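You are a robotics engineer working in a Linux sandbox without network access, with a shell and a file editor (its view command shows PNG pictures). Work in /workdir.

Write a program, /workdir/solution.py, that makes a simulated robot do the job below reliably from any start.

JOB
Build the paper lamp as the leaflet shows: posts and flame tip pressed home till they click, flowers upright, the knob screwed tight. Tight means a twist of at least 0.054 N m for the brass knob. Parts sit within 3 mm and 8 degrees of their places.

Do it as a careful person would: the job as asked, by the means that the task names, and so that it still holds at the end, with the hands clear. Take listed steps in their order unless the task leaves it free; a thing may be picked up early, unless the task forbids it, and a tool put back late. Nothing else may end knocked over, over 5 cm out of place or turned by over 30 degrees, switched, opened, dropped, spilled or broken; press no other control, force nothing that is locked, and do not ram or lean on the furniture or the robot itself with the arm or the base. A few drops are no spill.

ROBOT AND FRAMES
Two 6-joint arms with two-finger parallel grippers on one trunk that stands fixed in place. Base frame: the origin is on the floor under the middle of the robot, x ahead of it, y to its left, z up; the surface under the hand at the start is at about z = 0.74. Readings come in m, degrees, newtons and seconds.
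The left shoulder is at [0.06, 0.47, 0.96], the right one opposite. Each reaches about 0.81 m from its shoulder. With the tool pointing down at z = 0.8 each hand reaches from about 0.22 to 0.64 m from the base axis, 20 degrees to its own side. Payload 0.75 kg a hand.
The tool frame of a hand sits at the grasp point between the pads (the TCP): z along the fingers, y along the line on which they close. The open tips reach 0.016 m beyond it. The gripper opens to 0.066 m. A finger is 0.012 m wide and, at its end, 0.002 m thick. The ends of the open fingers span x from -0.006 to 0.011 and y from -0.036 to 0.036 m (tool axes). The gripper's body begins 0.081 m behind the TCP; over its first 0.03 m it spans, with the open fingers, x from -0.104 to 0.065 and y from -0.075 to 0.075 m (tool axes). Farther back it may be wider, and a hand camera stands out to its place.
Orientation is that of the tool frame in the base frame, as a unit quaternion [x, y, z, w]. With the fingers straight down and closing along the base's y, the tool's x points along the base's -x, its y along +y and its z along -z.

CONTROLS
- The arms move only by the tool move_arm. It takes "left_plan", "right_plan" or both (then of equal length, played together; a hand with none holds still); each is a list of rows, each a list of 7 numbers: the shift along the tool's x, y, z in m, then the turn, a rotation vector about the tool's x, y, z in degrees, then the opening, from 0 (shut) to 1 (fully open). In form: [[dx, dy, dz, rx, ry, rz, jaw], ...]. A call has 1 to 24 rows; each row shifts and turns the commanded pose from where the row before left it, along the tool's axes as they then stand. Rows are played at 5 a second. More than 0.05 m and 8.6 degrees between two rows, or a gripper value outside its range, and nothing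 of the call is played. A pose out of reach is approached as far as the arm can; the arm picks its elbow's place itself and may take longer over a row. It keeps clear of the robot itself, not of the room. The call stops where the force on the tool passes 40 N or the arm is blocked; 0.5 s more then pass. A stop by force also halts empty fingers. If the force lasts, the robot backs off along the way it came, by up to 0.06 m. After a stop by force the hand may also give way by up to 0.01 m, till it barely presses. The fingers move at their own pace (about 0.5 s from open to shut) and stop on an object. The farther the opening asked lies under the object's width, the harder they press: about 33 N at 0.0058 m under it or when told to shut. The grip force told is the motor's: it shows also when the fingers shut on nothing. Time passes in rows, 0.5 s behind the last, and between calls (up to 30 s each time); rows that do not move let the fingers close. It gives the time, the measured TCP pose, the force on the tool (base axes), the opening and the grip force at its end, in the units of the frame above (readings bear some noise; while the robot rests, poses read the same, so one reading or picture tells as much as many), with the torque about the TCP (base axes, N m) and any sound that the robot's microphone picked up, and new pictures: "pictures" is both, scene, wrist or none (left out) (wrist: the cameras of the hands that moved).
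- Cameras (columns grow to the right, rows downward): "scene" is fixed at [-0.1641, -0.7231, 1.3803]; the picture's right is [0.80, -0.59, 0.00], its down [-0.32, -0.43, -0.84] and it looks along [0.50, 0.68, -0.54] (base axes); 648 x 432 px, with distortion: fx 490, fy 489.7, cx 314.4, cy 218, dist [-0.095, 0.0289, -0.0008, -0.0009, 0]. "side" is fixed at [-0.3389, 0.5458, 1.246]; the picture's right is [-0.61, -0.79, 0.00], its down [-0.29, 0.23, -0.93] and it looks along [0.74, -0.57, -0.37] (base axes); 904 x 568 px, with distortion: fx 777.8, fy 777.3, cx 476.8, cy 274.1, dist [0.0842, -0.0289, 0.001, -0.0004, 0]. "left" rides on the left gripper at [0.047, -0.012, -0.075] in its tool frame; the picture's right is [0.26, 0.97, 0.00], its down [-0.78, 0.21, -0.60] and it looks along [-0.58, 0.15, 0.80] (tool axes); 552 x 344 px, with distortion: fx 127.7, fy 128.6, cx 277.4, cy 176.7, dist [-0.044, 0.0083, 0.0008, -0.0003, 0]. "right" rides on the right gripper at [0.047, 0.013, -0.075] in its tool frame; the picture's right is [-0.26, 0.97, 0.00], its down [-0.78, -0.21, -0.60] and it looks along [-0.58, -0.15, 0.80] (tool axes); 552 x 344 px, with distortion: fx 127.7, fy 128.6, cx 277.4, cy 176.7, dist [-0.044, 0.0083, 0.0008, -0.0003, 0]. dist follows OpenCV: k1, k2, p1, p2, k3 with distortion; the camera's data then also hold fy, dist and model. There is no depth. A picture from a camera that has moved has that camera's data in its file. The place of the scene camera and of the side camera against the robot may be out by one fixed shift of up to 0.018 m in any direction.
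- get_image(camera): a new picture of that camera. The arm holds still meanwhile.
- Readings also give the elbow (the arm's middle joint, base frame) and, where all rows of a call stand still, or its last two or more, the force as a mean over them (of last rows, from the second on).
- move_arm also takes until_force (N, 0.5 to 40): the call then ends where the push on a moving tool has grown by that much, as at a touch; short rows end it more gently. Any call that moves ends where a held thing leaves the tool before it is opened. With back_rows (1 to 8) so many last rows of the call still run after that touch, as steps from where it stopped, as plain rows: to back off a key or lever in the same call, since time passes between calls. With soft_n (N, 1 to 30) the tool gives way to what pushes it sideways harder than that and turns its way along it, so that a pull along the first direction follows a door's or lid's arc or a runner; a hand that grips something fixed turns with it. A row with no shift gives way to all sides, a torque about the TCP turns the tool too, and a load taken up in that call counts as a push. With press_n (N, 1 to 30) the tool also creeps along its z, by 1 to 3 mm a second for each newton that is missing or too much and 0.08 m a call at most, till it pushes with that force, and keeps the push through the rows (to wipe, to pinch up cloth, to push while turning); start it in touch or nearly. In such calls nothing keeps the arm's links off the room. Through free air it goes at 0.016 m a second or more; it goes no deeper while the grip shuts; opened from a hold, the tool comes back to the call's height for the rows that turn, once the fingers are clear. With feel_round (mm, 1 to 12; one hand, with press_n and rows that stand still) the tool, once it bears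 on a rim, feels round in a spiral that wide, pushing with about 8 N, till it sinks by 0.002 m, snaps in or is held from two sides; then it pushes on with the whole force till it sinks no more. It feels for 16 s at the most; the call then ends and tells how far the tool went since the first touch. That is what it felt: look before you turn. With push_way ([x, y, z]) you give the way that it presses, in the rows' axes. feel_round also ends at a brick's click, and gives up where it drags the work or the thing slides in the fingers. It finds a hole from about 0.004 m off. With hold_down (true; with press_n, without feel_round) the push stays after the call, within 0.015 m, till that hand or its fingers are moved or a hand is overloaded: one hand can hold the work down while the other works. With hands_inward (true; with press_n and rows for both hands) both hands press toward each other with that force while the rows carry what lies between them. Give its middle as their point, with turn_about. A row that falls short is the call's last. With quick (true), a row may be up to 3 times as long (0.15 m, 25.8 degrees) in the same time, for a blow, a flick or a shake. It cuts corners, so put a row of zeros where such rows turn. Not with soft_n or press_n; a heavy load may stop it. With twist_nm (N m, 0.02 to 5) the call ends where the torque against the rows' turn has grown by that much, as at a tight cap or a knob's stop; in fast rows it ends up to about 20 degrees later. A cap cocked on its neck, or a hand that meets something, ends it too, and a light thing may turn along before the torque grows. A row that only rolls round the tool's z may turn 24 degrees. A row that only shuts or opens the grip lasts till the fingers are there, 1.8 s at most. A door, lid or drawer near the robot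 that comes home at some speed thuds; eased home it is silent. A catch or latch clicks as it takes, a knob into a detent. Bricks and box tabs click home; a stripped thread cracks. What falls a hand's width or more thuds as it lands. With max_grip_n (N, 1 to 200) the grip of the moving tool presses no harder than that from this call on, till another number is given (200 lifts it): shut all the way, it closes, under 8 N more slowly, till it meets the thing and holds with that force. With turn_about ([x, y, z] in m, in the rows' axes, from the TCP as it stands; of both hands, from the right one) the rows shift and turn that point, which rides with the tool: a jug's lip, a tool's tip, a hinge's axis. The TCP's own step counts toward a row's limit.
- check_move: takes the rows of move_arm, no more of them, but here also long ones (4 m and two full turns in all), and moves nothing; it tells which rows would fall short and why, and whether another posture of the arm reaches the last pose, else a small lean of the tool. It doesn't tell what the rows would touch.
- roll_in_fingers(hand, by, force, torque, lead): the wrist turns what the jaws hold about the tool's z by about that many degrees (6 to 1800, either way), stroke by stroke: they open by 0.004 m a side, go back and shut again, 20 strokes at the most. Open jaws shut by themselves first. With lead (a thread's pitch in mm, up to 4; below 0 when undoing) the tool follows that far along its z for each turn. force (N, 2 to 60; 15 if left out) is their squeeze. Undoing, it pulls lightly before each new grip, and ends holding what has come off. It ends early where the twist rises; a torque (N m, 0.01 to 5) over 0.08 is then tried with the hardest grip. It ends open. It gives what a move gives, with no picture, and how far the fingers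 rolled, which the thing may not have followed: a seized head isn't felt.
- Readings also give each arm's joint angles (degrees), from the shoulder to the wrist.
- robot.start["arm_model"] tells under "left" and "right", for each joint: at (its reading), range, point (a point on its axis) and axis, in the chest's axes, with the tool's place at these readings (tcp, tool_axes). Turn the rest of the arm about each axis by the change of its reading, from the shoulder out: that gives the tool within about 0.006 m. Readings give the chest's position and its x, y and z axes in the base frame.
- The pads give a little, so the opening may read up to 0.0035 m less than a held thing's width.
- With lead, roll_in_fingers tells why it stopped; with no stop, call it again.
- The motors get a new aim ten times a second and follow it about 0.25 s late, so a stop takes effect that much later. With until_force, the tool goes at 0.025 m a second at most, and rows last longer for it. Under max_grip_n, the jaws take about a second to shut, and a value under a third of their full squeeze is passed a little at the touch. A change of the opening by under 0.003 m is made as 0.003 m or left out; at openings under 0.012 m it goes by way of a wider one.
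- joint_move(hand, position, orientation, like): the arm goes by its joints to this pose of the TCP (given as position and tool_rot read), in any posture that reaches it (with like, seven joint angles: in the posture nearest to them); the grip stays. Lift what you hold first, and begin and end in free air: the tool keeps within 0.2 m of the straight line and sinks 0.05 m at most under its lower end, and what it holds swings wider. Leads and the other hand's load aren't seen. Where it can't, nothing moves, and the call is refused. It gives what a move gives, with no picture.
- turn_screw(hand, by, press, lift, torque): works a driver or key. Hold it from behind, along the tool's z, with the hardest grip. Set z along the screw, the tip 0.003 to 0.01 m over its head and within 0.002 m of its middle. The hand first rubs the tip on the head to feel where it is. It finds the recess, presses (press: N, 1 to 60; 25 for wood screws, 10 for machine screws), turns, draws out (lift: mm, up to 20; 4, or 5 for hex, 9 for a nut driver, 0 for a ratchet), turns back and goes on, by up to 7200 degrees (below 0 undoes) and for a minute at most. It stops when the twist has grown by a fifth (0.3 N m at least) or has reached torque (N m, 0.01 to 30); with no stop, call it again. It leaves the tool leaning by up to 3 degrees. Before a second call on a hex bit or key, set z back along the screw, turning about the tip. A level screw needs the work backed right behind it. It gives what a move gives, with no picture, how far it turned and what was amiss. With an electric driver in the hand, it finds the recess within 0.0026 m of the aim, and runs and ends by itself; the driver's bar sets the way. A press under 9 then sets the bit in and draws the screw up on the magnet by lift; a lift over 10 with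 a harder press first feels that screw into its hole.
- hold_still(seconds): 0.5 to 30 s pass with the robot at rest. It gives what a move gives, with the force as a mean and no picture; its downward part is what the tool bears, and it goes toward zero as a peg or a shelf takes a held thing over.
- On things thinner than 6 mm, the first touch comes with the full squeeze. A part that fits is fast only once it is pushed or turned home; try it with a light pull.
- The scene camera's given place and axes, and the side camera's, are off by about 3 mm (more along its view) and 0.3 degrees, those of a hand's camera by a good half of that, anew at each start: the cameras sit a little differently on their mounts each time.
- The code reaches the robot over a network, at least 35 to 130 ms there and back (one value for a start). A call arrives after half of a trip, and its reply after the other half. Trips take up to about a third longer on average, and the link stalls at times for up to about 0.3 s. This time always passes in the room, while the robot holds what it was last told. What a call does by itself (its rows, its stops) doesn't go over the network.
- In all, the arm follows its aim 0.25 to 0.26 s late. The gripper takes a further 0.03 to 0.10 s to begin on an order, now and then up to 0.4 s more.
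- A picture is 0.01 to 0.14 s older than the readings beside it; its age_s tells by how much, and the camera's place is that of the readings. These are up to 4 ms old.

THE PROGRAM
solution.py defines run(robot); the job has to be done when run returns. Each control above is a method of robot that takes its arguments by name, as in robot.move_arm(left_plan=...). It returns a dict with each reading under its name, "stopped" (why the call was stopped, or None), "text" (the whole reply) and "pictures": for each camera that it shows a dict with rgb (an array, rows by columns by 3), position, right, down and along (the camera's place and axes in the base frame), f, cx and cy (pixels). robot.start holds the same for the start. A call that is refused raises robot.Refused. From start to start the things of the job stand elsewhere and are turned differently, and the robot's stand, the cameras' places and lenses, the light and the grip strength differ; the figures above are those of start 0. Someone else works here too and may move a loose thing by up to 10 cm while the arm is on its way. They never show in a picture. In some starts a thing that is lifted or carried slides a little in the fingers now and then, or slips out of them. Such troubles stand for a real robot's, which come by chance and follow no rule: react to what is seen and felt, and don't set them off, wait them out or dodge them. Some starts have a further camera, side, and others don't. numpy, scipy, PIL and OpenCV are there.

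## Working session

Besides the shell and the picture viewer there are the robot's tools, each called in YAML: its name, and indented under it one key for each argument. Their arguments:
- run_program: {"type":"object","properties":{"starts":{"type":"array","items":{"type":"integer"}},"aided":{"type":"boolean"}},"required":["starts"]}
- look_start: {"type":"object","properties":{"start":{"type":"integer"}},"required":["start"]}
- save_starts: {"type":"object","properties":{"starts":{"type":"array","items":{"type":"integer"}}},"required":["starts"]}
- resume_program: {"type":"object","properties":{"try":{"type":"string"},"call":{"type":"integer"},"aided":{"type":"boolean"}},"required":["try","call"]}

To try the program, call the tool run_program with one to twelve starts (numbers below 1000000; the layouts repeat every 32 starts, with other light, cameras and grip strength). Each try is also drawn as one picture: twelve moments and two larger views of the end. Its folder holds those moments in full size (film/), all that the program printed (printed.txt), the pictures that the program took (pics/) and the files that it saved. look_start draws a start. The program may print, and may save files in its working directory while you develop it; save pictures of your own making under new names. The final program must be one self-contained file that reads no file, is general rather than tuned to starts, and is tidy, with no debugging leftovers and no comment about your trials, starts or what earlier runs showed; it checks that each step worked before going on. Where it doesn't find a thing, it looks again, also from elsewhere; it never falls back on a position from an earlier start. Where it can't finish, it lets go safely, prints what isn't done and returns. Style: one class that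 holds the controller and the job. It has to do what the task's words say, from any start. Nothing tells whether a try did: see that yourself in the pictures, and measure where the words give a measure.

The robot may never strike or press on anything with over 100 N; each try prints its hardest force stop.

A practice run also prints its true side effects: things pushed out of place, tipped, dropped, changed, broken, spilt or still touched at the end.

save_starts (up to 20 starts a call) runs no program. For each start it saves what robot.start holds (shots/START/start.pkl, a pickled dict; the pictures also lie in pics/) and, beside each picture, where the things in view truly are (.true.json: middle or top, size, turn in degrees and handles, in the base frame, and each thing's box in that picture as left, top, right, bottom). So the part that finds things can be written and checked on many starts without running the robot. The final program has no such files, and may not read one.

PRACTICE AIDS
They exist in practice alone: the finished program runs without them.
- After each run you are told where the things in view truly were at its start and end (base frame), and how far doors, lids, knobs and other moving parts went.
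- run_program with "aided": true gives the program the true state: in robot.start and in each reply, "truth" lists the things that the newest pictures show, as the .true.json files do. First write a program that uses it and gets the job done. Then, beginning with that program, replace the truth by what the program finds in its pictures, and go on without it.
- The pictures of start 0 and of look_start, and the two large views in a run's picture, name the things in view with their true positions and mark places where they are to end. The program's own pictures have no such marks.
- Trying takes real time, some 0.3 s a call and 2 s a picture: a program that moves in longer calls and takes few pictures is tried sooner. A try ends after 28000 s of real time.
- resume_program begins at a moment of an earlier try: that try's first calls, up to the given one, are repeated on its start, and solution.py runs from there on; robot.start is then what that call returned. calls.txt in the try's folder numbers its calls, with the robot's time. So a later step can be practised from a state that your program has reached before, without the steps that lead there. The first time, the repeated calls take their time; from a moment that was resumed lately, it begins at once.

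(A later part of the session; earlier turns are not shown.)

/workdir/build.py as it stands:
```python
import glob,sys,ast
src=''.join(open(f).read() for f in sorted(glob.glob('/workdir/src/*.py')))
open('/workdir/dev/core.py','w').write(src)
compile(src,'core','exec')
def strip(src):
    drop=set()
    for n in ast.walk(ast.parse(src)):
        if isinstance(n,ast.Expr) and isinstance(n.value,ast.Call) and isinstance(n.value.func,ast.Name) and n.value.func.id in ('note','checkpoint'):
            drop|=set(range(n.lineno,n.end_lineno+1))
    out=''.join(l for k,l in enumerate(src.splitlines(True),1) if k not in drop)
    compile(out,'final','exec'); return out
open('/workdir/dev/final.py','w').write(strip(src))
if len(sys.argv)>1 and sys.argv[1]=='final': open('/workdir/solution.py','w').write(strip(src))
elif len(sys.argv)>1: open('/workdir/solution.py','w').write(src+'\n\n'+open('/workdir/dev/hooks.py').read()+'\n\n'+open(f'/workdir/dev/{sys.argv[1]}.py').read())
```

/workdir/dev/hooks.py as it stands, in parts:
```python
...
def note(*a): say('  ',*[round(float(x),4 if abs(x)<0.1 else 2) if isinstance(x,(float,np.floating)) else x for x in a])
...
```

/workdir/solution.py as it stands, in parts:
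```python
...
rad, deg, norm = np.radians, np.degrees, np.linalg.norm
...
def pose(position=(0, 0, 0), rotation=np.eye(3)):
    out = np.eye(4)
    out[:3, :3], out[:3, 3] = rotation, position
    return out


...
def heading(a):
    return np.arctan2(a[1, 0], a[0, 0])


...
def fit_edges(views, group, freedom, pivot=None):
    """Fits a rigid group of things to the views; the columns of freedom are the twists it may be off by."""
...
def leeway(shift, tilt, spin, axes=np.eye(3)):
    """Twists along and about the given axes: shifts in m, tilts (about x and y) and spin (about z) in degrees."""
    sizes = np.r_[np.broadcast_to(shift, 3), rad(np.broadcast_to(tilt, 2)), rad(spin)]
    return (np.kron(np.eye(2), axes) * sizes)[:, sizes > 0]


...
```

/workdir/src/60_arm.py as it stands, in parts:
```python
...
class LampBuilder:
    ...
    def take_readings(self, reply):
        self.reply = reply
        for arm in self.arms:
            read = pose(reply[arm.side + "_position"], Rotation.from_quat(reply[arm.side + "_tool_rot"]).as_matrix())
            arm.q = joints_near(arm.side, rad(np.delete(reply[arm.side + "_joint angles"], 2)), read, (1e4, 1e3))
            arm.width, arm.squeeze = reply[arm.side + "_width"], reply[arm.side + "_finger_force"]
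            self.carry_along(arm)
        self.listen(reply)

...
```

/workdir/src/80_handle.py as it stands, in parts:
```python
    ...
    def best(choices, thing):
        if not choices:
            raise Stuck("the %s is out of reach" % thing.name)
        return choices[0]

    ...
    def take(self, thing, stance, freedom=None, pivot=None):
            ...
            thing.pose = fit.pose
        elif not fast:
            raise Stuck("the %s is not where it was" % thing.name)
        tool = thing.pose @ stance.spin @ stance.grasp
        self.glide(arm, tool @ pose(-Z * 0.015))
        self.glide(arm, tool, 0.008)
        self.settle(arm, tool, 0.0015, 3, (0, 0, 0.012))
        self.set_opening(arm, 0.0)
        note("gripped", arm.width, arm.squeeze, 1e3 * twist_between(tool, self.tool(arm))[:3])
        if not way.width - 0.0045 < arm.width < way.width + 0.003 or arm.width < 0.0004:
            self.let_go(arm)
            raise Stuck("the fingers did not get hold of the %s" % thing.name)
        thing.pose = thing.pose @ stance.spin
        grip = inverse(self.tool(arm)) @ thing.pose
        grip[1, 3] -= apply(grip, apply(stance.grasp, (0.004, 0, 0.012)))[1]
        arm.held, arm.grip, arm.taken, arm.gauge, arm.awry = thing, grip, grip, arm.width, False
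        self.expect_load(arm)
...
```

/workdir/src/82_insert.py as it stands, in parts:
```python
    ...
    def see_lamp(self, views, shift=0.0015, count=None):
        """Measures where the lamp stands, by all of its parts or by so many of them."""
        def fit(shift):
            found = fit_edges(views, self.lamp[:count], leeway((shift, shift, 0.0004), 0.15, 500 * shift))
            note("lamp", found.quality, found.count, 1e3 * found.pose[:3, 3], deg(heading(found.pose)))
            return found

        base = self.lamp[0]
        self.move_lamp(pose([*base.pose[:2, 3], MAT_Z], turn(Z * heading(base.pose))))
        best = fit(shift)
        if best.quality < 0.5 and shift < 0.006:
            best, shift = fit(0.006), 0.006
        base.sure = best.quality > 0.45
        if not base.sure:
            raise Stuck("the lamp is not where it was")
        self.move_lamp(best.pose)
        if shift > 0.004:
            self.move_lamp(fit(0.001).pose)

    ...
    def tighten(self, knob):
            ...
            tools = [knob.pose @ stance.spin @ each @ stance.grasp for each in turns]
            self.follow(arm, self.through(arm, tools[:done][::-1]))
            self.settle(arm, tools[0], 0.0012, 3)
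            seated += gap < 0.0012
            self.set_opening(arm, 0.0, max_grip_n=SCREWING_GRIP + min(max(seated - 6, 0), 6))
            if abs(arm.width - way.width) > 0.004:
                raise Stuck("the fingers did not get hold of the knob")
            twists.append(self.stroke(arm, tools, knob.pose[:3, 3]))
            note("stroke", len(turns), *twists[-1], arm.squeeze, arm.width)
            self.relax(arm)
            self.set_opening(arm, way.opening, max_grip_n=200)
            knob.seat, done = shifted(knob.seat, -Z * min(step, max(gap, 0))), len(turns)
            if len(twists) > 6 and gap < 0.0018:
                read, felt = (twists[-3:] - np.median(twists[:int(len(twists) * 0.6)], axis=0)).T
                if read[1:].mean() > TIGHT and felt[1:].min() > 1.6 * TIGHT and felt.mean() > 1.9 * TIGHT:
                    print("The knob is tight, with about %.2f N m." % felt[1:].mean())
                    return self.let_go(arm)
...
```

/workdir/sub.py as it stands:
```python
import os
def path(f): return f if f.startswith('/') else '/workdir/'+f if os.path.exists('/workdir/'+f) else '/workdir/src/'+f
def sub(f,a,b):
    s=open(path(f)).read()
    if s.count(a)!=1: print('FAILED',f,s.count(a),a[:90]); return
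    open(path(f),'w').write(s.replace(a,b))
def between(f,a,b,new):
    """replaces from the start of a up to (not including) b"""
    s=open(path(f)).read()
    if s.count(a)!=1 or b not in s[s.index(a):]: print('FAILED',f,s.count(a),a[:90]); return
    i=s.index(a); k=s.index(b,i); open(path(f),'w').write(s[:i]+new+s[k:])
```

View /workdir/runs/042_start54/film.png

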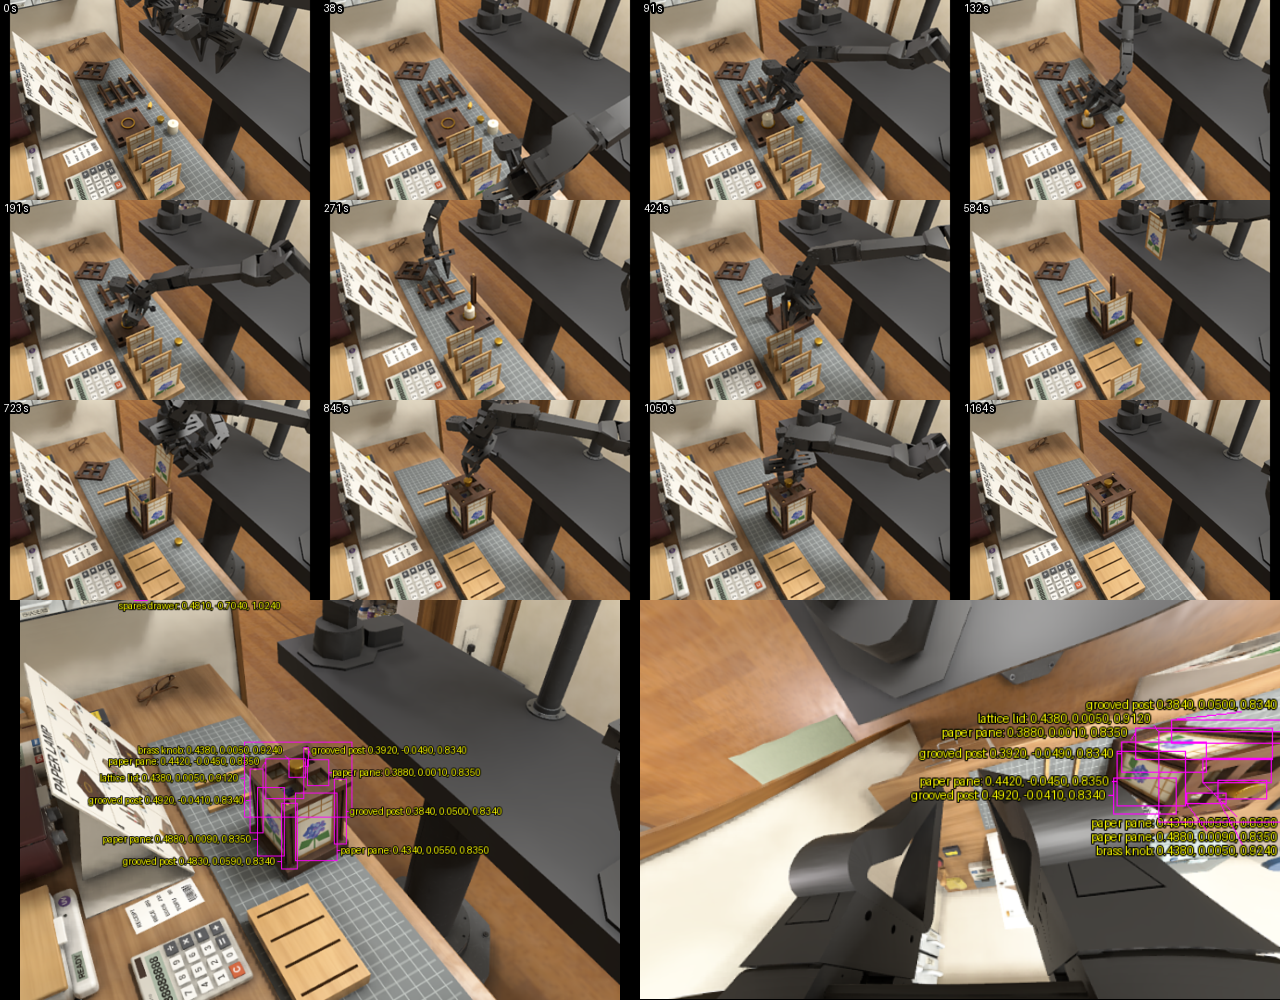

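```bash
cd /workdir && cp -r src old/src_ctx11 && cat > /tmp/p.py <<'E'
from sub import *
sub('60_arm.py','''arm.width, arm.squeeze = reply[arm.side + "_width"], reply[arm.side + "_finger_force"]''','''arm.width = reply[arm.side + "_width"]''')
sub('80_handle.py','''arm.width, arm.squeeze, 1e3''','''arm.width, 1e3''')
sub('82_insert.py','''*twists[-1], arm.squeeze, arm.width)''','''*twists[-1], self.reply[arm.side + "_finger_force"], arm.width)''')
sub('82_insert.py','''            found = fit_edges(views, self.lamp[:count], leeway((shift, shift, 0.0004), 0.15, 500 * shift))
            note("lamp", found.quality, found.count, 1e3 * found.pose[:3, 3], deg(heading(found.pose)))
            return found
''','''            return fit_edges(views, self.lamp[:count], leeway((shift, shift, 0.0004), 0.15, 500 * shift))
''')
sub('82_insert.py','''        base.sure = best.quality > 0.45
''','''        note("lamp", best.quality, best.count, 1e3 * best.pose[:3, 3], deg(heading(best.pose)))
        base.sure = best.quality > 0.45
''')
E
PYTHONPATH=/workdir python3 /tmp/p.py && python3 build.py final && grep -n -E "note\(|checkpoint|open\(|pickle|import " solution.py; wc solution.py; df -h /workdir | tail -1; du -sh runs
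```

```text
8:import contextlib
9:import functools
10:import itertools
11:from types import SimpleNamespace as Record
13:import cv2
14:import numpy as np
15:from scipy.spatial import ConvexHull
16:from scipy.spatial.distance import cdist
17:from scipy.spatial.transform import Rotation
  2240  14664 120434 solution.py
/dev/vda        252G  4.1G   78G   5% /
2.6G	runs
```

run_program:
  starts: [26,27,28,29,30,31,53,97,131,167]

```text
start 26: the program ran to its end; ended at 472 s after 362 calls; force stops 0; side effects: none; picture: runs/043_start26/film.png
truly, at the start (base frame, m): battery candle middle [0.444, -0.005, 0.773], turned -174.0 degrees; paper pane middle [0.585, 0.185, 0.815], turned 0.0 degrees; paper pane middle [0.585, 0.233, 0.815], turned 0.0 degrees; paper pane middle [0.585, 0.281, 0.815], turned 0.0 degrees; paper pane middle [0.585, 0.329, 0.815], turned 0.0 degrees; lattice lid middle [0.492, -0.313, 0.758], turned -179.0 degrees; flame tip middle [0.587, 0.395, 0.757], turned -175.0 degrees; grooved post middle [0.445, -0.139, 0.766], turned -141.0 degrees; grooved post middle [0.493, -0.139, 0.766], turned -141.0 degrees; grooved post middle [0.541, -0.139, 0.766], turned -141.0 degrees; grooved post middle [0.589, -0.139, 0.766], turned -141.0 degrees; brass knob middle [0.469, 0.072, 0.759], turned -71.0 degrees; lamp base middle [0.57, 0.05, 0.762], turned -90.0 degrees; grey craft board middle [0.535, 0.05, 0.758], turned -90.0 degrees; calculator clear button middle [0.691, 0.24, 0.756], slid to -0.0 (shut 0.0, open 0.002); calculator zero button middle [0.691, 0.213, 0.756], slid to -0.0 (shut 0.0, open 0.002)
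truly, at the end (base frame, m): battery candle middle [0.481, 0.016, 0.795], turned -138.0 degrees; paper pane middle [0.585, 0.185, 0.815], turned 0.0 degrees; paper pane middle [0.585, 0.233, 0.815], turned 0.0 degrees; paper pane middle [0.585, 0.281, 0.815], turned 0.0 degrees; paper pane middle [0.585, 0.329, 0.815], turned 0.0 degrees; lattice lid middle [0.492, -0.313, 0.758], turned -179.0 degrees; flame tip middle [0.481, 0.016, 0.829], turned -136.0 degrees; grooved post middle [0.431, -0.032, 0.834], turned 1.0 degrees; grooved post middle [0.533, 0.066, 0.834], turned 177.0 degrees; grooved post middle [0.531, -0.034, 0.834], turned 90.0 degrees; grooved post middle [0.588, -0.142, 0.766], turned -4.0 degrees; brass knob middle [0.456, 0.138, 0.76], turned 125.0 degrees; washers drawer middle [0.531, -0.654, 1.083], slid to 0.0 (shut 0.0, open 0.095); spares drawer middle [0.531, -0.654, 1.024], slid to 0.0 (shut 0.0, open 0.095); cells drawer middle [0.531, -0.654, 1.142], slid to -0.0 (shut 0.0, open 0.095)
truly, parts that move: calculator clear button slides from 0 (shut) to 2 (open) mm: -0 at the start, -0 to -0 on the way, -0 at the end; calculator zero button slides from 0 (shut) to 2 (open) mm: -0 at the start, -0 to -0 on the way, -0 at the end; top desk drawer slides from 0 (shut) to 364 (open) mm: 0 at the start, 0 to 0 on the way, 0 at the end; spares drawer slides from 0 (shut) to 95 (open) mm: 0 at the start, 0 to 0 on the way, 0 at the end; cash box left dial turns from 0 (shut) to 324 (open) degrees: 0 at the start, 0 to 0 on the way, 0 at the end; calculator plus button slides from 0 (shut) to 2 (open) mm: -0 at the start, -0 to -0 on the way, -0 at the end; washers drawer slides from 0 (shut) to 95 (open) mm: 0 at the start, 0 to 0 on the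 way, 0 at the end; cells drawer slides from 0 (shut) to 95 (open) mm: -0 at the start, -0 to -0 on the way, -0 at the end
Trouble: the right arm stopped: stopped in row 3 (right hand): the held thing left the tool; the commanded pose is now the measured one.
Trouble: the post 4 is out of reach.
Trouble: the post 4 is out of reach.
Trouble: the post 4 is out of reach.
Trouble: the post 4 is out of reach.
Trouble: the post 4 is out of reach.
Not finished, because the post 4 is out of reach. Not done: post, pane, pane, pane, pane, lid, knob, tightening the knob.

start 27: the program ran to its end; ended at 1250 s after 939 calls; force stops 0; side effects: none; picture: runs/043_start27/film.png
truly, at the start (base frame, m): battery candle middle [0.48, 0.131, 0.773], turned -35.0 degrees; paper pane middle [0.585, 0.085, 0.815], turned 0.0 degrees; paper pane middle [0.585, 0.133, 0.815], turned 0.0 degrees; paper pane middle [0.585, 0.181, 0.815], turned 0.0 degrees; paper pane middle [0.585, 0.229, 0.815], turned 0.0 degrees; lattice lid middle [0.475, -0.483, 0.758], turned 98.0 degrees; flame tip middle [0.422, 0.095, 0.757], turned 174.0 degrees; grooved post middle [0.445, -0.239, 0.766], turned -146.0 degrees; grooved post middle [0.493, -0.239, 0.766], turned -146.0 degrees; grooved post middle [0.541, -0.239, 0.766], turned -146.0 degrees; grooved post middle [0.589, -0.239, 0.766], turned -146.0 degrees; brass knob middle [0.614, 0.31, 0.759], turned -140.0 degrees; lamp base middle [0.57, -0.05, 0.762], turned -90.0 degrees; grey craft board middle [0.535, -0.05, 0.758], turned -90.0 degrees; bunch of keys middle [0.505, 0.522, 0.743], turned 24.0 degrees; wind-up radio crank middle [0.618, 0.493, 0.839], turned to -0.0 degrees (shut 0.0, open 360.0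)
truly, at the end (base frame, m): battery candle middle [0.485, -0.089, 0.795], turned -57.0 degrees; paper pane middle [0.494, -0.04, 0.835], turned 169.0 degrees; paper pane middle [0.534, -0.099, 0.835], turned -101.0 degrees; paper pane middle [0.475, -0.139, 0.835], turned 169.0 degrees; paper pane middle [0.436, -0.081, 0.835], turned -101.0 degrees; lattice lid middle [0.485, -0.089, 0.912], turned 78.0 degrees; flame tip middle [0.485, -0.089, 0.83], turned -135.0 degrees; grooved post middle [0.427, -0.129, 0.834], turned -9.0 degrees; grooved post middle [0.544, -0.05, 0.834], turned 82.0 degrees; grooved post middle [0.525, -0.148, 0.834], turned 81.0 degrees; grooved post middle [0.445, -0.031, 0.834], turned -8.0 degrees; brass knob middle [0.485, -0.089, 0.924], turned -71.0 degrees; bunch of keys middle [0.505, 0.522, 0.743], turned 24.0 degrees; wind-up radio crank middle [0.618, 0.493, 0.839], turned to -0.0 degrees (shut 0.0, open 360.0); washers drawer middle [0.531, -0.754, 1.083], slid to 0.0 (shut 0.0, open 0.095); spares drawer middle [0.531, -0.754, 1.024], slid to 0.0 (shut 0.0, open 0.095)
truly, parts that move: wind-up radio crank turns from 0 (shut) to 360 (open) degrees: -0 at the start, -0 to -0 on the way, -0 at the end; top desk drawer slides from 0 (shut) to 364 (open) mm: 0 at the start, 0 to 0 on the way, 0 at the end; cash box right dial turns from 0 (shut) to 324 (open) degrees: 0 at the start, 0 to 0 on the way, 0 at the end; spares drawer slides from 0 (shut) to 95 (open) mm: 0 at the start, 0 to 0 on the way, 0 at the end; calculator plus button slides from 0 (shut) to 2 (open) mm: -0 at the start, -0 to -0 on the way, -0 at the end; calculator equals button slides from 0 (shut) to 2 (open) mm: -0 at the start, -0 to -0 on the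 way, -0 at the end; washers drawer slides from 0 (shut) to 95 (open) mm: 0 at the start, 0 to 0 on the way, 0 at the end; calculator clear button slides from 0 (shut) to 2 (open) mm: -0 at the start, -0 to -0 on the way, -0 at the end
The knob is tight, with about 0.14 N m.
The lamp is built.

start 28: the program ran to its end; ended at 1186 s after 933 calls; force stops 0; side effects: none; picture: runs/043_start28/film.png
truly, at the start (base frame, m): battery candle middle [0.493, 0.226, 0.773], turned -179.0 degrees; paper pane middle [0.485, 0.035, 0.815], turned 0.0 degrees; paper pane middle [0.485, 0.083, 0.815], turned 0.0 degrees; paper pane middle [0.485, 0.131, 0.815], turned 0.0 degrees; paper pane middle [0.485, 0.179, 0.815], turned 0.0 degrees; lattice lid middle [0.448, -0.521, 0.758], turned 160.0 degrees; flame tip middle [0.41, 0.015, 0.757], turned 130.0 degrees; grooved post middle [0.345, -0.29, 0.766], turned -150.0 degrees; grooved post middle [0.393, -0.29, 0.766], turned -150.0 degrees; grooved post middle [0.441, -0.29, 0.766], turned -150.0 degrees; grooved post middle [0.489, -0.29, 0.766], turned -150.0 degrees; brass knob middle [0.368, -0.056, 0.759], turned -97.0 degrees; lamp base middle [0.47, -0.1, 0.762], turned -90.0 degrees; grey craft board middle [0.435, -0.1, 0.758], turned -90.0 degrees; calculator plus button middle [0.591, 0.01, 0.756], slid to -0.0 (shut 0.0, open 0.002); calculator equals button middle [0.591, 0.037, 0.756], slid to -0.0 (shut 0.0, open 0.002)
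truly, at the end (base frame, m): battery candle middle [0.472, -0.105, 0.795], turned -143.0 degrees; paper pane middle [0.474, -0.055, 0.835], turned 177.0 degrees; paper pane middle [0.521, -0.107, 0.835], turned -93.0 degrees; paper pane middle [0.469, -0.155, 0.835], turned 177.0 degrees; paper pane middle [0.422, -0.102, 0.835], turned -93.0 degrees; lattice lid middle [0.472, -0.105, 0.912], turned 176.0 degrees; flame tip middle [0.472, -0.105, 0.83], turned -50.0 degrees; grooved post middle [0.419, -0.152, 0.834], turned 88.0 degrees; grooved post middle [0.525, -0.058, 0.834], turned 88.0 degrees; grooved post middle [0.519, -0.157, 0.834], turned 88.0 degrees; grooved post middle [0.425, -0.052, 0.834], turned -1.0 degrees; brass knob middle [0.472, -0.105, 0.924], turned 137.0 degrees; bunch of keys middle [0.368, 0.47, 0.743], turned 31.0 degrees; wind-up radio crank middle [0.501, 0.452, 0.839], turned to -0.0 degrees (shut 0.0, open 360.0); wind-up radio middle [0.496, 0.485, 0.782], turned -82.0 degrees; washers drawer middle [0.431, -0.804, 1.083], slid to 0.0 (shut 0.0, open 0.095)
truly, parts that move: calculator plus button slides from 0 (shut) to 2 (open) mm: -0 at the start, -0 to -0 on the way, -0 at the end; calculator equals button slides from 0 (shut) to 2 (open) mm: -0 at the start, -0 to -0 on the way, -0 at the end; wind-up radio crank turns from 0 (shut) to 360 (open) degrees: -0 at the start, -0 to -0 on the way, -0 at the end; spares drawer slides from 0 (shut) to 95 (open) mm: 0 at the start, 0 to 0 on the way, 0 at the end; washers drawer slides from 0 (shut) to 95 (open) mm: 0 at the start, 0 to 0 on the way, 0 at the end; calculator zero button slides from 0 (shut) to 2 (open) mm: -0 at the start, -0 to -0 on the way, -0 at the end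; wind-up radio mode switch slides from 0 (shut) to 16 (open) mm: 0 at the start, 0 to 0 on the way, 0 at the end; calculator clear button slides from 0 (shut) to 2 (open) mm: -0 at the start, -0 to -0 on the way, -0 at the end
The knob is tight, with about 0.21 N m.
The lamp is built.

start 29: the program ran to its end; ended at 1153 s after 893 calls; force stops 0; side effects: none; picture: runs/043_start29/film.png
truly, at the start (base frame, m): battery candle middle [0.294, 0.042, 0.769], turned 103.0 degrees; paper pane middle [0.485, 0.035, 0.815], turned 0.0 degrees; paper pane middle [0.485, 0.083, 0.815], turned 0.0 degrees; paper pane middle [0.485, 0.131, 0.815], turned 0.0 degrees; paper pane middle [0.485, 0.179, 0.815], turned 0.0 degrees; lattice lid middle [0.37, -0.493, 0.758], turned 69.0 degrees; flame tip middle [0.4, 0.13, 0.757], turned 10.0 degrees; grooved post middle [0.345, -0.289, 0.766], turned -137.0 degrees; grooved post middle [0.393, -0.289, 0.766], turned -137.0 degrees; grooved post middle [0.441, -0.289, 0.766], turned -137.0 degrees; grooved post middle [0.489, -0.289, 0.766], turned -137.0 degrees; brass knob middle [0.347, 0.192, 0.759], turned -22.0 degrees; lamp base middle [0.47, -0.1, 0.762], turned -90.0 degrees; grey craft board middle [0.435, -0.1, 0.758], turned -90.0 degrees; lamp leaflet middle [0.679, -0.33, 0.873], turned -90.0 degrees; right pencil drawer middle [0.492, -0.188, 0.652], slid to 0.0 (shut 0.0, open 0.3)
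truly, at the end (base frame, m): battery candle middle [0.471, -0.1, 0.795], turned 60.0 degrees; paper pane middle [0.471, -0.05, 0.835], turned 180.0 degrees; paper pane middle [0.521, -0.1, 0.835], turned -91.0 degrees; paper pane middle [0.47, -0.15, 0.835], turned 180.0 degrees; paper pane middle [0.421, -0.1, 0.835], turned -90.0 degrees; lattice lid middle [0.471, -0.1, 0.912], turned 179.0 degrees; flame tip middle [0.471, -0.1, 0.83], turned 124.0 degrees; grooved post middle [0.42, -0.15, 0.834], turned 92.0 degrees; grooved post middle [0.421, -0.05, 0.834], turned 2.0 degrees; grooved post middle [0.52, -0.15, 0.834], turned 92.0 degrees; grooved post middle [0.521, -0.05, 0.834], turned 92.0 degrees; brass knob middle [0.471, -0.1, 0.924], turned -103.0 degrees; wind-up radio crank middle [0.52, 0.47, 0.839], turned to -0.0 degrees (shut 0.0, open 360.0); wind-up radio middle [0.519, 0.503, 0.782], turned -88.0 degrees; washers drawer middle [0.431, -0.804, 1.083], slid to 0.0 (shut 0.0, open 0.095); spares drawer middle [0.431, -0.804, 1.024], slid to 0.0 (shut 0.0, open 0.095)
truly, parts that move: right pencil drawer slides from 0 (shut) to 300 (open) mm: 0 at the start, 0 to 0 on the way, 0 at the end; calculator plus button slides from 0 (shut) to 2 (open) mm: -0 at the start, -0 to -0 on the way, -0 at the end; spares drawer slides from 0 (shut) to 95 (open) mm: 0 at the start, 0 to 0 on the way, 0 at the end; top desk drawer slides from 0 (shut) to 364 (open) mm: 0 at the start, 0 to 0 on the way, 0 at the end; wind-up radio crank turns from 0 (shut) to 360 (open) degrees: -0 at the start, -0 to -0 on the way, -0 at the end; washers drawer slides from 0 (shut) to 95 (open) mm: 0 at the start, 0 to 0 on the way, 0 at the end; calculator zero button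 slides from 0 (shut) to 2 (open) mm: -0 at the start, -0 to -0 on the way, -0 at the end; calculator clear button slides from 0 (shut) to 2 (open) mm: -0 at the start, -0 to -0 on the way, -0 at the end
The knob is tight, with about 0.22 N m.
The lamp is built.

start 30: the program ran to its end; ended at 1103 s after 877 calls; force stops 0; side effects: none; picture: runs/043_start30/film.png
truly, at the start (base frame, m): battery candle middle [0.41, 0.053, 0.773], turned 170.0 degrees; paper pane middle [0.535, 0.185, 0.815], turned 0.0 degrees; paper pane middle [0.535, 0.233, 0.815], turned 0.0 degrees; paper pane middle [0.535, 0.281, 0.815], turned 0.0 degrees; paper pane middle [0.535, 0.329, 0.815], turned 0.0 degrees; lattice lid middle [0.462, -0.344, 0.758], turned 151.0 degrees; flame tip middle [0.59, 0.367, 0.757], turned -171.0 degrees; grooved post middle [0.395, -0.139, 0.766], turned -141.0 degrees; grooved post middle [0.443, -0.139, 0.766], turned -141.0 degrees; grooved post middle [0.491, -0.139, 0.766], turned -141.0 degrees; grooved post middle [0.539, -0.139, 0.766], turned -141.0 degrees; brass knob middle [0.401, 0.368, 0.759], turned 25.0 degrees; lamp base middle [0.52, 0.05, 0.762], turned -90.0 degrees; grey craft board middle [0.485, 0.05, 0.758], turned -90.0 degrees; right pencil drawer middle [0.542, -0.038, 0.652], slid to 0.0 (shut 0.0, open 0.3); calculator clear button middle [0.641, 0.24, 0.756], slid to -0.0 (shut 0.0, open 0.002)
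truly, at the end (base frame, m): battery candle middle [0.438, 0.053, 0.795], turned 131.0 degrees; paper pane middle [0.434, 0.102, 0.835], turned 4.0 degrees; paper pane middle [0.488, 0.056, 0.835], turned -86.0 degrees; paper pane middle [0.441, 0.003, 0.835], turned -176.0 degrees; paper pane middle [0.388, 0.049, 0.835], turned -86.0 degrees; lattice lid middle [0.437, 0.053, 0.912], turned 93.0 degrees; flame tip middle [0.438, 0.053, 0.83], turned -117.0 degrees; grooved post middle [0.391, 0.0, 0.834], turned 6.0 degrees; grooved post middle [0.484, 0.106, 0.834], turned -178.0 degrees; grooved post middle [0.491, 0.007, 0.834], turned 95.0 degrees; grooved post middle [0.384, 0.099, 0.834], turned -178.0 degrees; brass knob middle [0.437, 0.053, 0.924], turned -71.0 degrees; washers drawer middle [0.481, -0.654, 1.083], slid to 0.0 (shut 0.0, open 0.095); spares drawer middle [0.481, -0.654, 1.024], slid to 0.0 (shut 0.0, open 0.095); cells drawer middle [0.481, -0.654, 1.142], slid to -0.0 (shut 0.0, open 0.095); folded glasses middle [0.452, -0.5, 0.761], turned 1.0 degrees
truly, parts that move: right pencil drawer slides from 0 (shut) to 300 (open) mm: 0 at the start, 0 to 0 on the way, 0 at the end; calculator clear button slides from 0 (shut) to 2 (open) mm: -0 at the start, -0 to -0 on the way, -0 at the end; spares drawer slides from 0 (shut) to 95 (open) mm: 0 at the start, 0 to 0 on the way, 0 at the end; top desk drawer slides from 0 (shut) to 364 (open) mm: 0 at the start, 0 to 0 on the way, 0 at the end; calculator plus button slides from 0 (shut) to 2 (open) mm: -0 at the start, -0 to -0 on the way, -0 at the end; washers drawer slides from 0 (shut) to 95 (open) mm: 0 at the start, 0 to 0 on the way, 0 at the end; cells drawer slides from 0 (shut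) to 95 (open) mm: -0 at the start, -0 to -0 on the way, -0 at the end; calculator equals button slides from 0 (shut) to 2 (open) mm: -0 at the start, -0 to -0 on the way, -0 at the end
The knob is tight, with about 0.18 N m.
The lamp is built.

start 31: the program ran to its end; ended at 1219 s after 968 calls; force stops 0; side effects: none; picture: runs/043_start31/film.png
truly, at the start (base frame, m): battery candle middle [0.526, 0.257, 0.773], turned 95.0 degrees; paper pane middle [0.585, 0.035, 0.815], turned 0.0 degrees; paper pane middle [0.585, 0.083, 0.815], turned 0.0 degrees; paper pane middle [0.585, 0.131, 0.815], turned 0.0 degrees; paper pane middle [0.585, 0.179, 0.815], turned 0.0 degrees; lattice lid middle [0.506, -0.485, 0.758], turned -52.0 degrees; flame tip middle [0.445, -0.039, 0.757], turned -59.0 degrees; grooved post middle [0.445, -0.289, 0.766], turned -145.0 degrees; grooved post middle [0.493, -0.289, 0.766], turned -145.0 degrees; grooved post middle [0.541, -0.289, 0.766], turned -145.0 degrees; grooved post middle [0.589, -0.289, 0.766], turned -145.0 degrees; brass knob middle [0.507, 0.089, 0.759], turned -173.0 degrees; grey craft board middle [0.535, -0.1, 0.758], turned -90.0 degrees; lamp base middle [0.57, -0.1, 0.762], turned -90.0 degrees
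truly, at the end (base frame, m): battery candle middle [0.482, -0.135, 0.795], turned 57.0 degrees; paper pane middle [0.484, -0.085, 0.835], turned 179.0 degrees; paper pane middle [0.533, -0.136, 0.835], turned -91.0 degrees; paper pane middle [0.481, -0.185, 0.835], turned 179.0 degrees; paper pane middle [0.432, -0.134, 0.835], turned -92.0 degrees; lattice lid middle [0.482, -0.135, 0.912], turned -92.0 degrees; flame tip middle [0.482, -0.135, 0.83], turned -62.0 degrees; grooved post middle [0.431, -0.184, 0.834], turned 90.0 degrees; grooved post middle [0.533, -0.086, 0.834], turned 1.0 degrees; grooved post middle [0.531, -0.186, 0.834], turned 91.0 degrees; grooved post middle [0.433, -0.084, 0.834], turned 1.0 degrees; brass knob middle [0.482, -0.135, 0.924], turned -174.0 degrees; bunch of keys middle [0.491, 0.483, 0.743], turned 27.0 degrees; wind-up radio crank middle [0.614, 0.467, 0.839], turned to -0.0 degrees (shut 0.0, open 360.0)
truly, parts that move: wind-up radio crank turns from 0 (shut) to 360 (open) degrees: -0 at the start, -0 to -0 on the way, -0 at the end; right pencil drawer slides from 0 (shut) to 300 (open) mm: 0 at the start, 0 to 0 on the way, 0 at the end; spares drawer slides from 0 (shut) to 95 (open) mm: 0 at the start, 0 to 0 on the way, 0 at the end; calculator plus button slides from 0 (shut) to 2 (open) mm: -0 at the start, -0 to -0 on the way, -0 at the end; calculator clear button slides from 0 (shut) to 2 (open) mm: -0 at the start, -0 to -0 on the way, -0 at the end; calculator zero button slides from 0 (shut) to 2 (open) mm: -0 at the start, -0 to -0 on the way, -0 at the end; calculator equals button slides from 0 (shut) to 2 (open) mm: -0 at the start, -0 to -0 on the way, -0 at the end; wind-up radio mode switch slides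 from 0 (shut) to 16 (open) mm: 0 at the start, 0 to 0 on the way, 0 at the end
The knob is tight, with about 0.20 N m.
The lamp is built.

start 53: the program ran to its end; ended at 1140 s after 881 calls; force stops 0; side effects: none; picture: runs/043_start53/film.png
truly, at the start (base frame, m): battery candle middle [0.319, 0.066, 0.773], turned -101.0 degrees; paper pane middle [0.435, 0.185, 0.815], turned 0.0 degrees; paper pane middle [0.435, 0.233, 0.815], turned 0.0 degrees; paper pane middle [0.435, 0.281, 0.815], turned 0.0 degrees; paper pane middle [0.435, 0.329, 0.815], turned 0.0 degrees; lattice lid middle [0.399, -0.385, 0.758], turned -169.0 degrees; flame tip middle [0.357, 0.295, 0.757], turned -24.0 degrees; grooved post middle [0.295, -0.139, 0.766], turned -147.0 degrees; grooved post middle [0.343, -0.139, 0.766], turned -147.0 degrees; grooved post middle [0.391, -0.139, 0.766], turned -147.0 degrees; grooved post middle [0.439, -0.139, 0.766], turned -147.0 degrees; brass knob middle [0.335, 0.37, 0.759], turned 103.0 degrees; lamp base middle [0.42, 0.05, 0.762], turned -90.0 degrees; grey craft board middle [0.385, 0.05, 0.758], turned -90.0 degrees; calculator plus button middle [0.541, 0.159, 0.756], slid to -0.0 (shut 0.0, open 0.002); lamp leaflet middle [0.62, -0.189, 0.873], turned -89.0 degrees
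truly, at the end (base frame, m): battery candle middle [0.419, 0.047, 0.795], turned -157.0 degrees; paper pane middle [0.418, 0.097, 0.835], turned 0.0 degrees; paper pane middle [0.469, 0.047, 0.835], turned -90.0 degrees; paper pane middle [0.42, -0.003, 0.835], turned 0.0 degrees; paper pane middle [0.37, 0.046, 0.835], turned -90.0 degrees; lattice lid middle [0.419, 0.047, 0.912], turned 0.0 degrees; flame tip middle [0.419, 0.047, 0.83], turned -120.0 degrees; grooved post middle [0.469, 0.097, 0.834], turned 92.0 degrees; grooved post middle [0.47, -0.003, 0.834], turned 93.0 degrees; grooved post middle [0.37, -0.004, 0.834], turned 2.0 degrees; grooved post middle [0.369, 0.096, 0.834], turned 3.0 degrees; brass knob middle [0.419, 0.047, 0.924], turned -116.0 degrees; washers drawer middle [0.381, -0.654, 1.083], slid to 0.0 (shut 0.0, open 0.095); spares drawer middle [0.381, -0.654, 1.024], slid to 0.0 (shut 0.0, open 0.095); cells drawer middle [0.381, -0.654, 1.142], slid to -0.0 (shut 0.0, open 0.095); wind-up radio crank middle [0.444, 0.595, 0.839], turned to -0.0 degrees (shut 0.0, open 360.0)
truly, parts that move: calculator plus button slides from 0 (shut) to 2 (open) mm: -0 at the start, -0 to -0 on the way, -0 at the end; wind-up radio crank turns from 0 (shut) to 360 (open) degrees: -0 at the start, -0 to -0 on the way, -0 at the end; spares drawer slides from 0 (shut) to 95 (open) mm: 0 at the start, 0 to 0 on the way, 0 at the end; calculator equals button slides from 0 (shut) to 2 (open) mm: -0 at the start, -0 to -0 on the way, -0 at the end; washers drawer slides from 0 (shut) to 95 (open) mm: 0 at the start, 0 to 0 on the way, 0 at the end; cells drawer slides from 0 (shut) to 95 (open) mm: -0 at the start, -0 to -0 on the way, -0 at the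 end; calculator clear button slides from 0 (shut) to 2 (open) mm: -0 at the start, -0 to -0 on the way, -0 at the end; calculator zero button slides from 0 (shut) to 2 (open) mm: -0 at the start, -0 to -0 on the way, -0 at the end
The knob is tight, with about 0.13 N m.
The lamp is built.

start 97: the program ran to its end; ended at 1217 s after 931 calls; force stops 0; side effects: none; picture: runs/043_start97/film.png
truly, at the start (base frame, m): battery candle middle [0.449, 0.113, 0.773], turned 136.0 degrees; paper pane middle [0.585, 0.035, 0.815], turned 0.0 degrees; paper pane middle [0.585, 0.083, 0.815], turned 0.0 degrees; paper pane middle [0.585, 0.131, 0.815], turned 0.0 degrees; paper pane middle [0.585, 0.179, 0.815], turned 0.0 degrees; lattice lid middle [0.508, -0.478, 0.758], turned -44.0 degrees; flame tip middle [0.396, -0.149, 0.749], turned 162.0 degrees; grooved post middle [0.445, -0.289, 0.766], turned -137.0 degrees; grooved post middle [0.493, -0.289, 0.766], turned -137.0 degrees; grooved post middle [0.541, -0.289, 0.766], turned -137.0 degrees; grooved post middle [0.589, -0.289, 0.766], turned -137.0 degrees; brass knob middle [0.424, 0.254, 0.759], turned -125.0 degrees; grey craft board middle [0.535, -0.1, 0.758], turned -90.0 degrees; lamp base middle [0.57, -0.1, 0.762], turned -90.0 degrees; bunch of keys middle [0.499, 0.429, 0.743], turned 22.0 degrees; calculator clear button middle [0.691, 0.09, 0.756], slid to -0.0 (shut 0.0, open 0.002)
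truly, at the end (base frame, m): battery candle middle [0.484, -0.136, 0.795], turned 95.0 degrees; paper pane middle [0.486, -0.086, 0.835], turned 177.0 degrees; paper pane middle [0.534, -0.138, 0.835], turned -93.0 degrees; paper pane middle [0.482, -0.186, 0.835], turned 178.0 degrees; paper pane middle [0.434, -0.134, 0.835], turned -93.0 degrees; lattice lid middle [0.484, -0.136, 0.912], turned -3.0 degrees; flame tip middle [0.484, -0.136, 0.83], turned -86.0 degrees; grooved post middle [0.432, -0.184, 0.834], turned 89.0 degrees; grooved post middle [0.536, -0.088, 0.834], turned 0.0 degrees; grooved post middle [0.532, -0.188, 0.834], turned 89.0 degrees; grooved post middle [0.436, -0.084, 0.834], turned 0.0 degrees; brass knob middle [0.484, -0.136, 0.924], turned -27.0 degrees; bunch of keys middle [0.499, 0.429, 0.743], turned 22.0 degrees; wind-up radio crank middle [0.616, 0.407, 0.839], turned to -0.0 degrees (shut 0.0, open 360.0); wind-up radio mode switch middle [0.58, 0.409, 0.771], slid to 0.0 (shut 0.0, open 0.016)
truly, parts that move: calculator clear button slides from 0 (shut) to 2 (open) mm: -0 at the start, -0 to -0 on the way, -0 at the end; wind-up radio crank turns from 0 (shut) to 360 (open) degrees: -0 at the start, -0 to -0 on the way, -0 at the end; right pencil drawer slides from 0 (shut) to 300 (open) mm: 0 at the start, 0 to 0 on the way, 0 at the end; spares drawer slides from 0 (shut) to 95 (open) mm: 0 at the start, 0 to 0 on the way, 0 at the end; calculator plus button slides from 0 (shut) to 2 (open) mm: -0 at the start, -0 to -0 on the way, -0 at the end; wind-up radio mode switch slides from 0 (shut) to 16 (open) mm: 0 at the start, 0 to 0 on the way, 0 at the end; calculator zero button slides from 0 (shut) to 2 (open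) mm: -0 at the start, -0 to -0 on the way, -0 at the end; calculator equals button slides from 0 (shut) to 2 (open) mm: -0 at the start, -0 to -0 on the way, -0 at the end
The knob is tight, with about 0.24 N m.
The lamp is built.

start 131: the program ran to its end; ended at 1134 s after 922 calls; force stops 0; side effects: none; picture: runs/043_start131/film.png
truly, at the start (base frame, m): battery candle middle [0.301, -0.099, 0.77], turned 165.0 degrees; paper pane middle [0.485, 0.085, 0.815], turned 0.0 degrees; paper pane middle [0.485, 0.133, 0.815], turned 0.0 degrees; paper pane middle [0.485, 0.181, 0.815], turned 0.0 degrees; paper pane middle [0.485, 0.229, 0.815], turned 0.0 degrees; lattice lid middle [0.464, -0.416, 0.758], turned 71.0 degrees; flame tip middle [0.323, 0.203, 0.757], turned 121.0 degrees; grooved post middle [0.345, -0.239, 0.766], turned -149.0 degrees; grooved post middle [0.393, -0.239, 0.766], turned -149.0 degrees; grooved post middle [0.441, -0.239, 0.766], turned -149.0 degrees; grooved post middle [0.489, -0.239, 0.766], turned -149.0 degrees; brass knob middle [0.404, 0.158, 0.759], turned -106.0 degrees; calculator clear button middle [0.591, 0.141, 0.756], slid to -0.0 (shut 0.0, open 0.002); grey craft board middle [0.435, -0.05, 0.758], turned -90.0 degrees; lamp base middle [0.47, -0.05, 0.762], turned -90.0 degrees; calculator zero button middle [0.591, 0.114, 0.756], slid to -0.0 (shut 0.0, open 0.002)
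truly, at the end (base frame, m): battery candle middle [0.474, -0.053, 0.795], turned 19.0 degrees; paper pane middle [0.477, -0.003, 0.835], turned -3.0 degrees; paper pane middle [0.524, -0.055, 0.835], turned -92.0 degrees; paper pane middle [0.472, -0.103, 0.835], turned 178.0 degrees; paper pane middle [0.425, -0.051, 0.835], turned -93.0 degrees; lattice lid middle [0.474, -0.053, 0.912], turned 87.0 degrees; flame tip middle [0.474, -0.053, 0.83], turned 131.0 degrees; grooved post middle [0.422, -0.101, 0.834], turned 0.0 degrees; grooved post middle [0.526, -0.005, 0.834], turned 89.0 degrees; grooved post middle [0.522, -0.105, 0.834], turned 90.0 degrees; grooved post middle [0.427, -0.001, 0.834], turned 0.0 degrees; brass knob middle [0.474, -0.053, 0.924], turned 171.0 degrees; wind-up radio crank middle [0.492, 0.456, 0.839], turned to -0.0 degrees (shut 0.0, open 360.0); bunch of keys middle [0.396, 0.531, 0.743], turned 2.0 degrees; wind-up radio middle [0.497, 0.488, 0.782], turned -99.0 degrees; washers drawer middle [0.431, -0.754, 1.083], slid to 0.0 (shut 0.0, open 0.095)
truly, parts that move: calculator clear button slides from 0 (shut) to 2 (open) mm: -0 at the start, -0 to -0 on the way, -0 at the end; calculator zero button slides from 0 (shut) to 2 (open) mm: -0 at the start, -0 to -0 on the way, -0 at the end; wind-up radio mode switch slides from 0 (shut) to 16 (open) mm: 0 at the start, 0 to 0 on the way, 0 at the end; spares drawer slides from 0 (shut) to 95 (open) mm: 0 at the start, 0 to 0 on the way, 0 at the end; calculator plus button slides from 0 (shut) to 2 (open) mm: -0 at the start, -0 to -0 on the way, -0 at the end; calculator equals button slides from 0 (shut) to 2 (open) mm: -0 at the start, -0 to -0 on the way, -0 at the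 end; washers drawer slides from 0 (shut) to 95 (open) mm: 0 at the start, 0 to 0 on the way, 0 at the end; wind-up radio crank turns from 0 (shut) to 360 (open) degrees: -0 at the start, -0 to -0 on the way, -0 at the end
The knob is tight, with about 0.17 N m.
The lamp is built.

start 167: the program ran to its end; ended at 1461 s after 1204 calls; force stops 0; side effects: none; picture: runs/043_start167/film.png
truly, at the start (base frame, m): battery candle middle [0.363, -0.031, 0.773], turned -81.0 degrees; paper pane middle [0.485, 0.135, 0.815], turned 0.0 degrees; paper pane middle [0.485, 0.183, 0.815], turned 0.0 degrees; paper pane middle [0.485, 0.231, 0.815], turned 0.0 degrees; paper pane middle [0.485, 0.279, 0.815], turned 0.0 degrees; lattice lid middle [0.494, -0.421, 0.758], turned 78.0 degrees; flame tip middle [0.384, 0.212, 0.757], turned 47.0 degrees; grooved post middle [0.345, -0.189, 0.766], turned -147.0 degrees; grooved post middle [0.393, -0.189, 0.766], turned -147.0 degrees; grooved post middle [0.441, -0.189, 0.766], turned -147.0 degrees; grooved post middle [0.489, -0.189, 0.766], turned -147.0 degrees; brass knob middle [0.316, 0.248, 0.759], turned -168.0 degrees; calculator clear button middle [0.591, 0.19, 0.756], slid to -0.0 (shut 0.0, open 0.002); grey craft board middle [0.435, 0.0, 0.758], turned -90.0 degrees; calculator zero button middle [0.591, 0.163, 0.756], slid to -0.0 (shut 0.0, open 0.002); lamp base middle [0.47, 0.0, 0.762], turned -90.0 degrees
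truly, at the end (base frame, m): battery candle middle [0.471, 0.002, 0.795], turned -41.0 degrees; paper pane middle [0.47, 0.053, 0.835], turned 0.0 degrees; paper pane middle [0.52, 0.002, 0.835], turned -90.0 degrees; paper pane middle [0.47, -0.048, 0.835], turned -180.0 degrees; paper pane middle [0.419, 0.002, 0.835], turned -90.0 degrees; lattice lid middle [0.47, 0.002, 0.912], turned 90.0 degrees; flame tip middle [0.471, 0.002, 0.829], turned -165.0 degrees; grooved post middle [0.42, -0.048, 0.834], turned 3.0 degrees; grooved post middle [0.52, 0.052, 0.834], turned 179.0 degrees; grooved post middle [0.42, 0.052, 0.834], turned 1.0 degrees; grooved post middle [0.52, -0.048, 0.834], turned 90.0 degrees; brass knob middle [0.443, 0.034, 0.784], turned -134.0 degrees; washers drawer middle [0.431, -0.704, 1.083], slid to 0.0 (shut 0.0, open 0.095); spares drawer middle [0.431, -0.704, 1.024], slid to 0.0 (shut 0.0, open 0.095); cells drawer middle [0.431, -0.704, 1.142], slid to -0.0 (shut 0.0, open 0.095); wind-up radio crank middle [0.504, 0.517, 0.839], turned to -0.0 degrees (shut 0.0, open 360.0)
truly, parts that move: calculator clear button slides from 0 (shut) to 2 (open) mm: -0 at the start, -0 to -0 on the way, -0 at the end; calculator zero button slides from 0 (shut) to 2 (open) mm: -0 at the start, -0 to -0 on the way, -0 at the end; calculator equals button slides from 0 (shut) to 2 (open) mm: -0 at the start, -0 to -0 on the way, -0 at the end; wind-up radio crank turns from 0 (shut) to 360 (open) degrees: -0 at the start, -0 to -0 on the way, -0 at the end; wind-up radio mode switch slides from 0 (shut) to 16 (open) mm: 0 at the start, 0 to 0 on the way, 0 at the end; calculator plus button slides from 0 (shut) to 2 (open) mm: -0 at the start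, -0 to -0 on the way, -0 at the end; spares drawer slides from 0 (shut) to 95 (open) mm: 0 at the start, 0 to 0 on the way, 0 at the end; cash box left dial turns from 0 (shut) to 324 (open) degrees: 0 at the start, 0 to 0 on the way, 0 at the end
Trouble: the knob does not sit in its place.
Trouble: the knob is not to be found.
Trouble: the knob is not to be found.
Trouble: the knob is not to be found.
Trouble: the knob is out of reach.
Trouble: the knob is out of reach.
Not finished, because the knob is out of reach. Not done: knob, tightening the knob.
```

```bash
cd /workdir; ls runs/043_start26 runs/043_start26/pics | head -30; ls runs/043_start26/pics | wc -l; tail -32 runs/043_start26/calls.txt | cut -c1-260
```

```text
runs/043_start26:
calls.txt
film
film.png
pics
printed.txt
solution.py

runs/043_start26/pics:
000_left.json
000_left.png
000_right.json
000_right.png
000_scene.json
000_scene.png
000_side.json
000_side.png
006_right.json
006_right.png
009_right.json
009_right.png
013_right.json
013_right.png
017_right.json
017_right.png
021_right.json
021_right.png
027_left.json
027_left.png
031_left.json
168
331 431.5 s move_arm
332 432.4 s move_arm
333 433.2 s move_arm
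334 434.1 s move_arm
335 434.9 s move_arm
336 435.7 s move_arm
337 436.6 s move_arm
338 437.6 s move_arm
339 438.5 s move_arm
340 439.5 s move_arm
341 441.0 s move_arm
342 444.8 s move_arm
343 445.0 s check_move
344 450.4 s move_arm
345 450.6 s check_move
346 452.1 s move_arm
347 452.3 s get_image
348 453.4 s move_arm
349 454.5 s move_arm
350 455.6 s move_arm
351 457.5 s move_arm
352 458.4 s move_arm
353 459.4 s move_arm
354 460.8 s move_arm
355 461.0 s check_move
356 462.9 s move_arm
357 463.0 s get_image
358 463.2 s check_move
359 467.5 s move_arm
360 467.6 s get_image
361 469.1 s check_move
362 472.4 s move_arm
```

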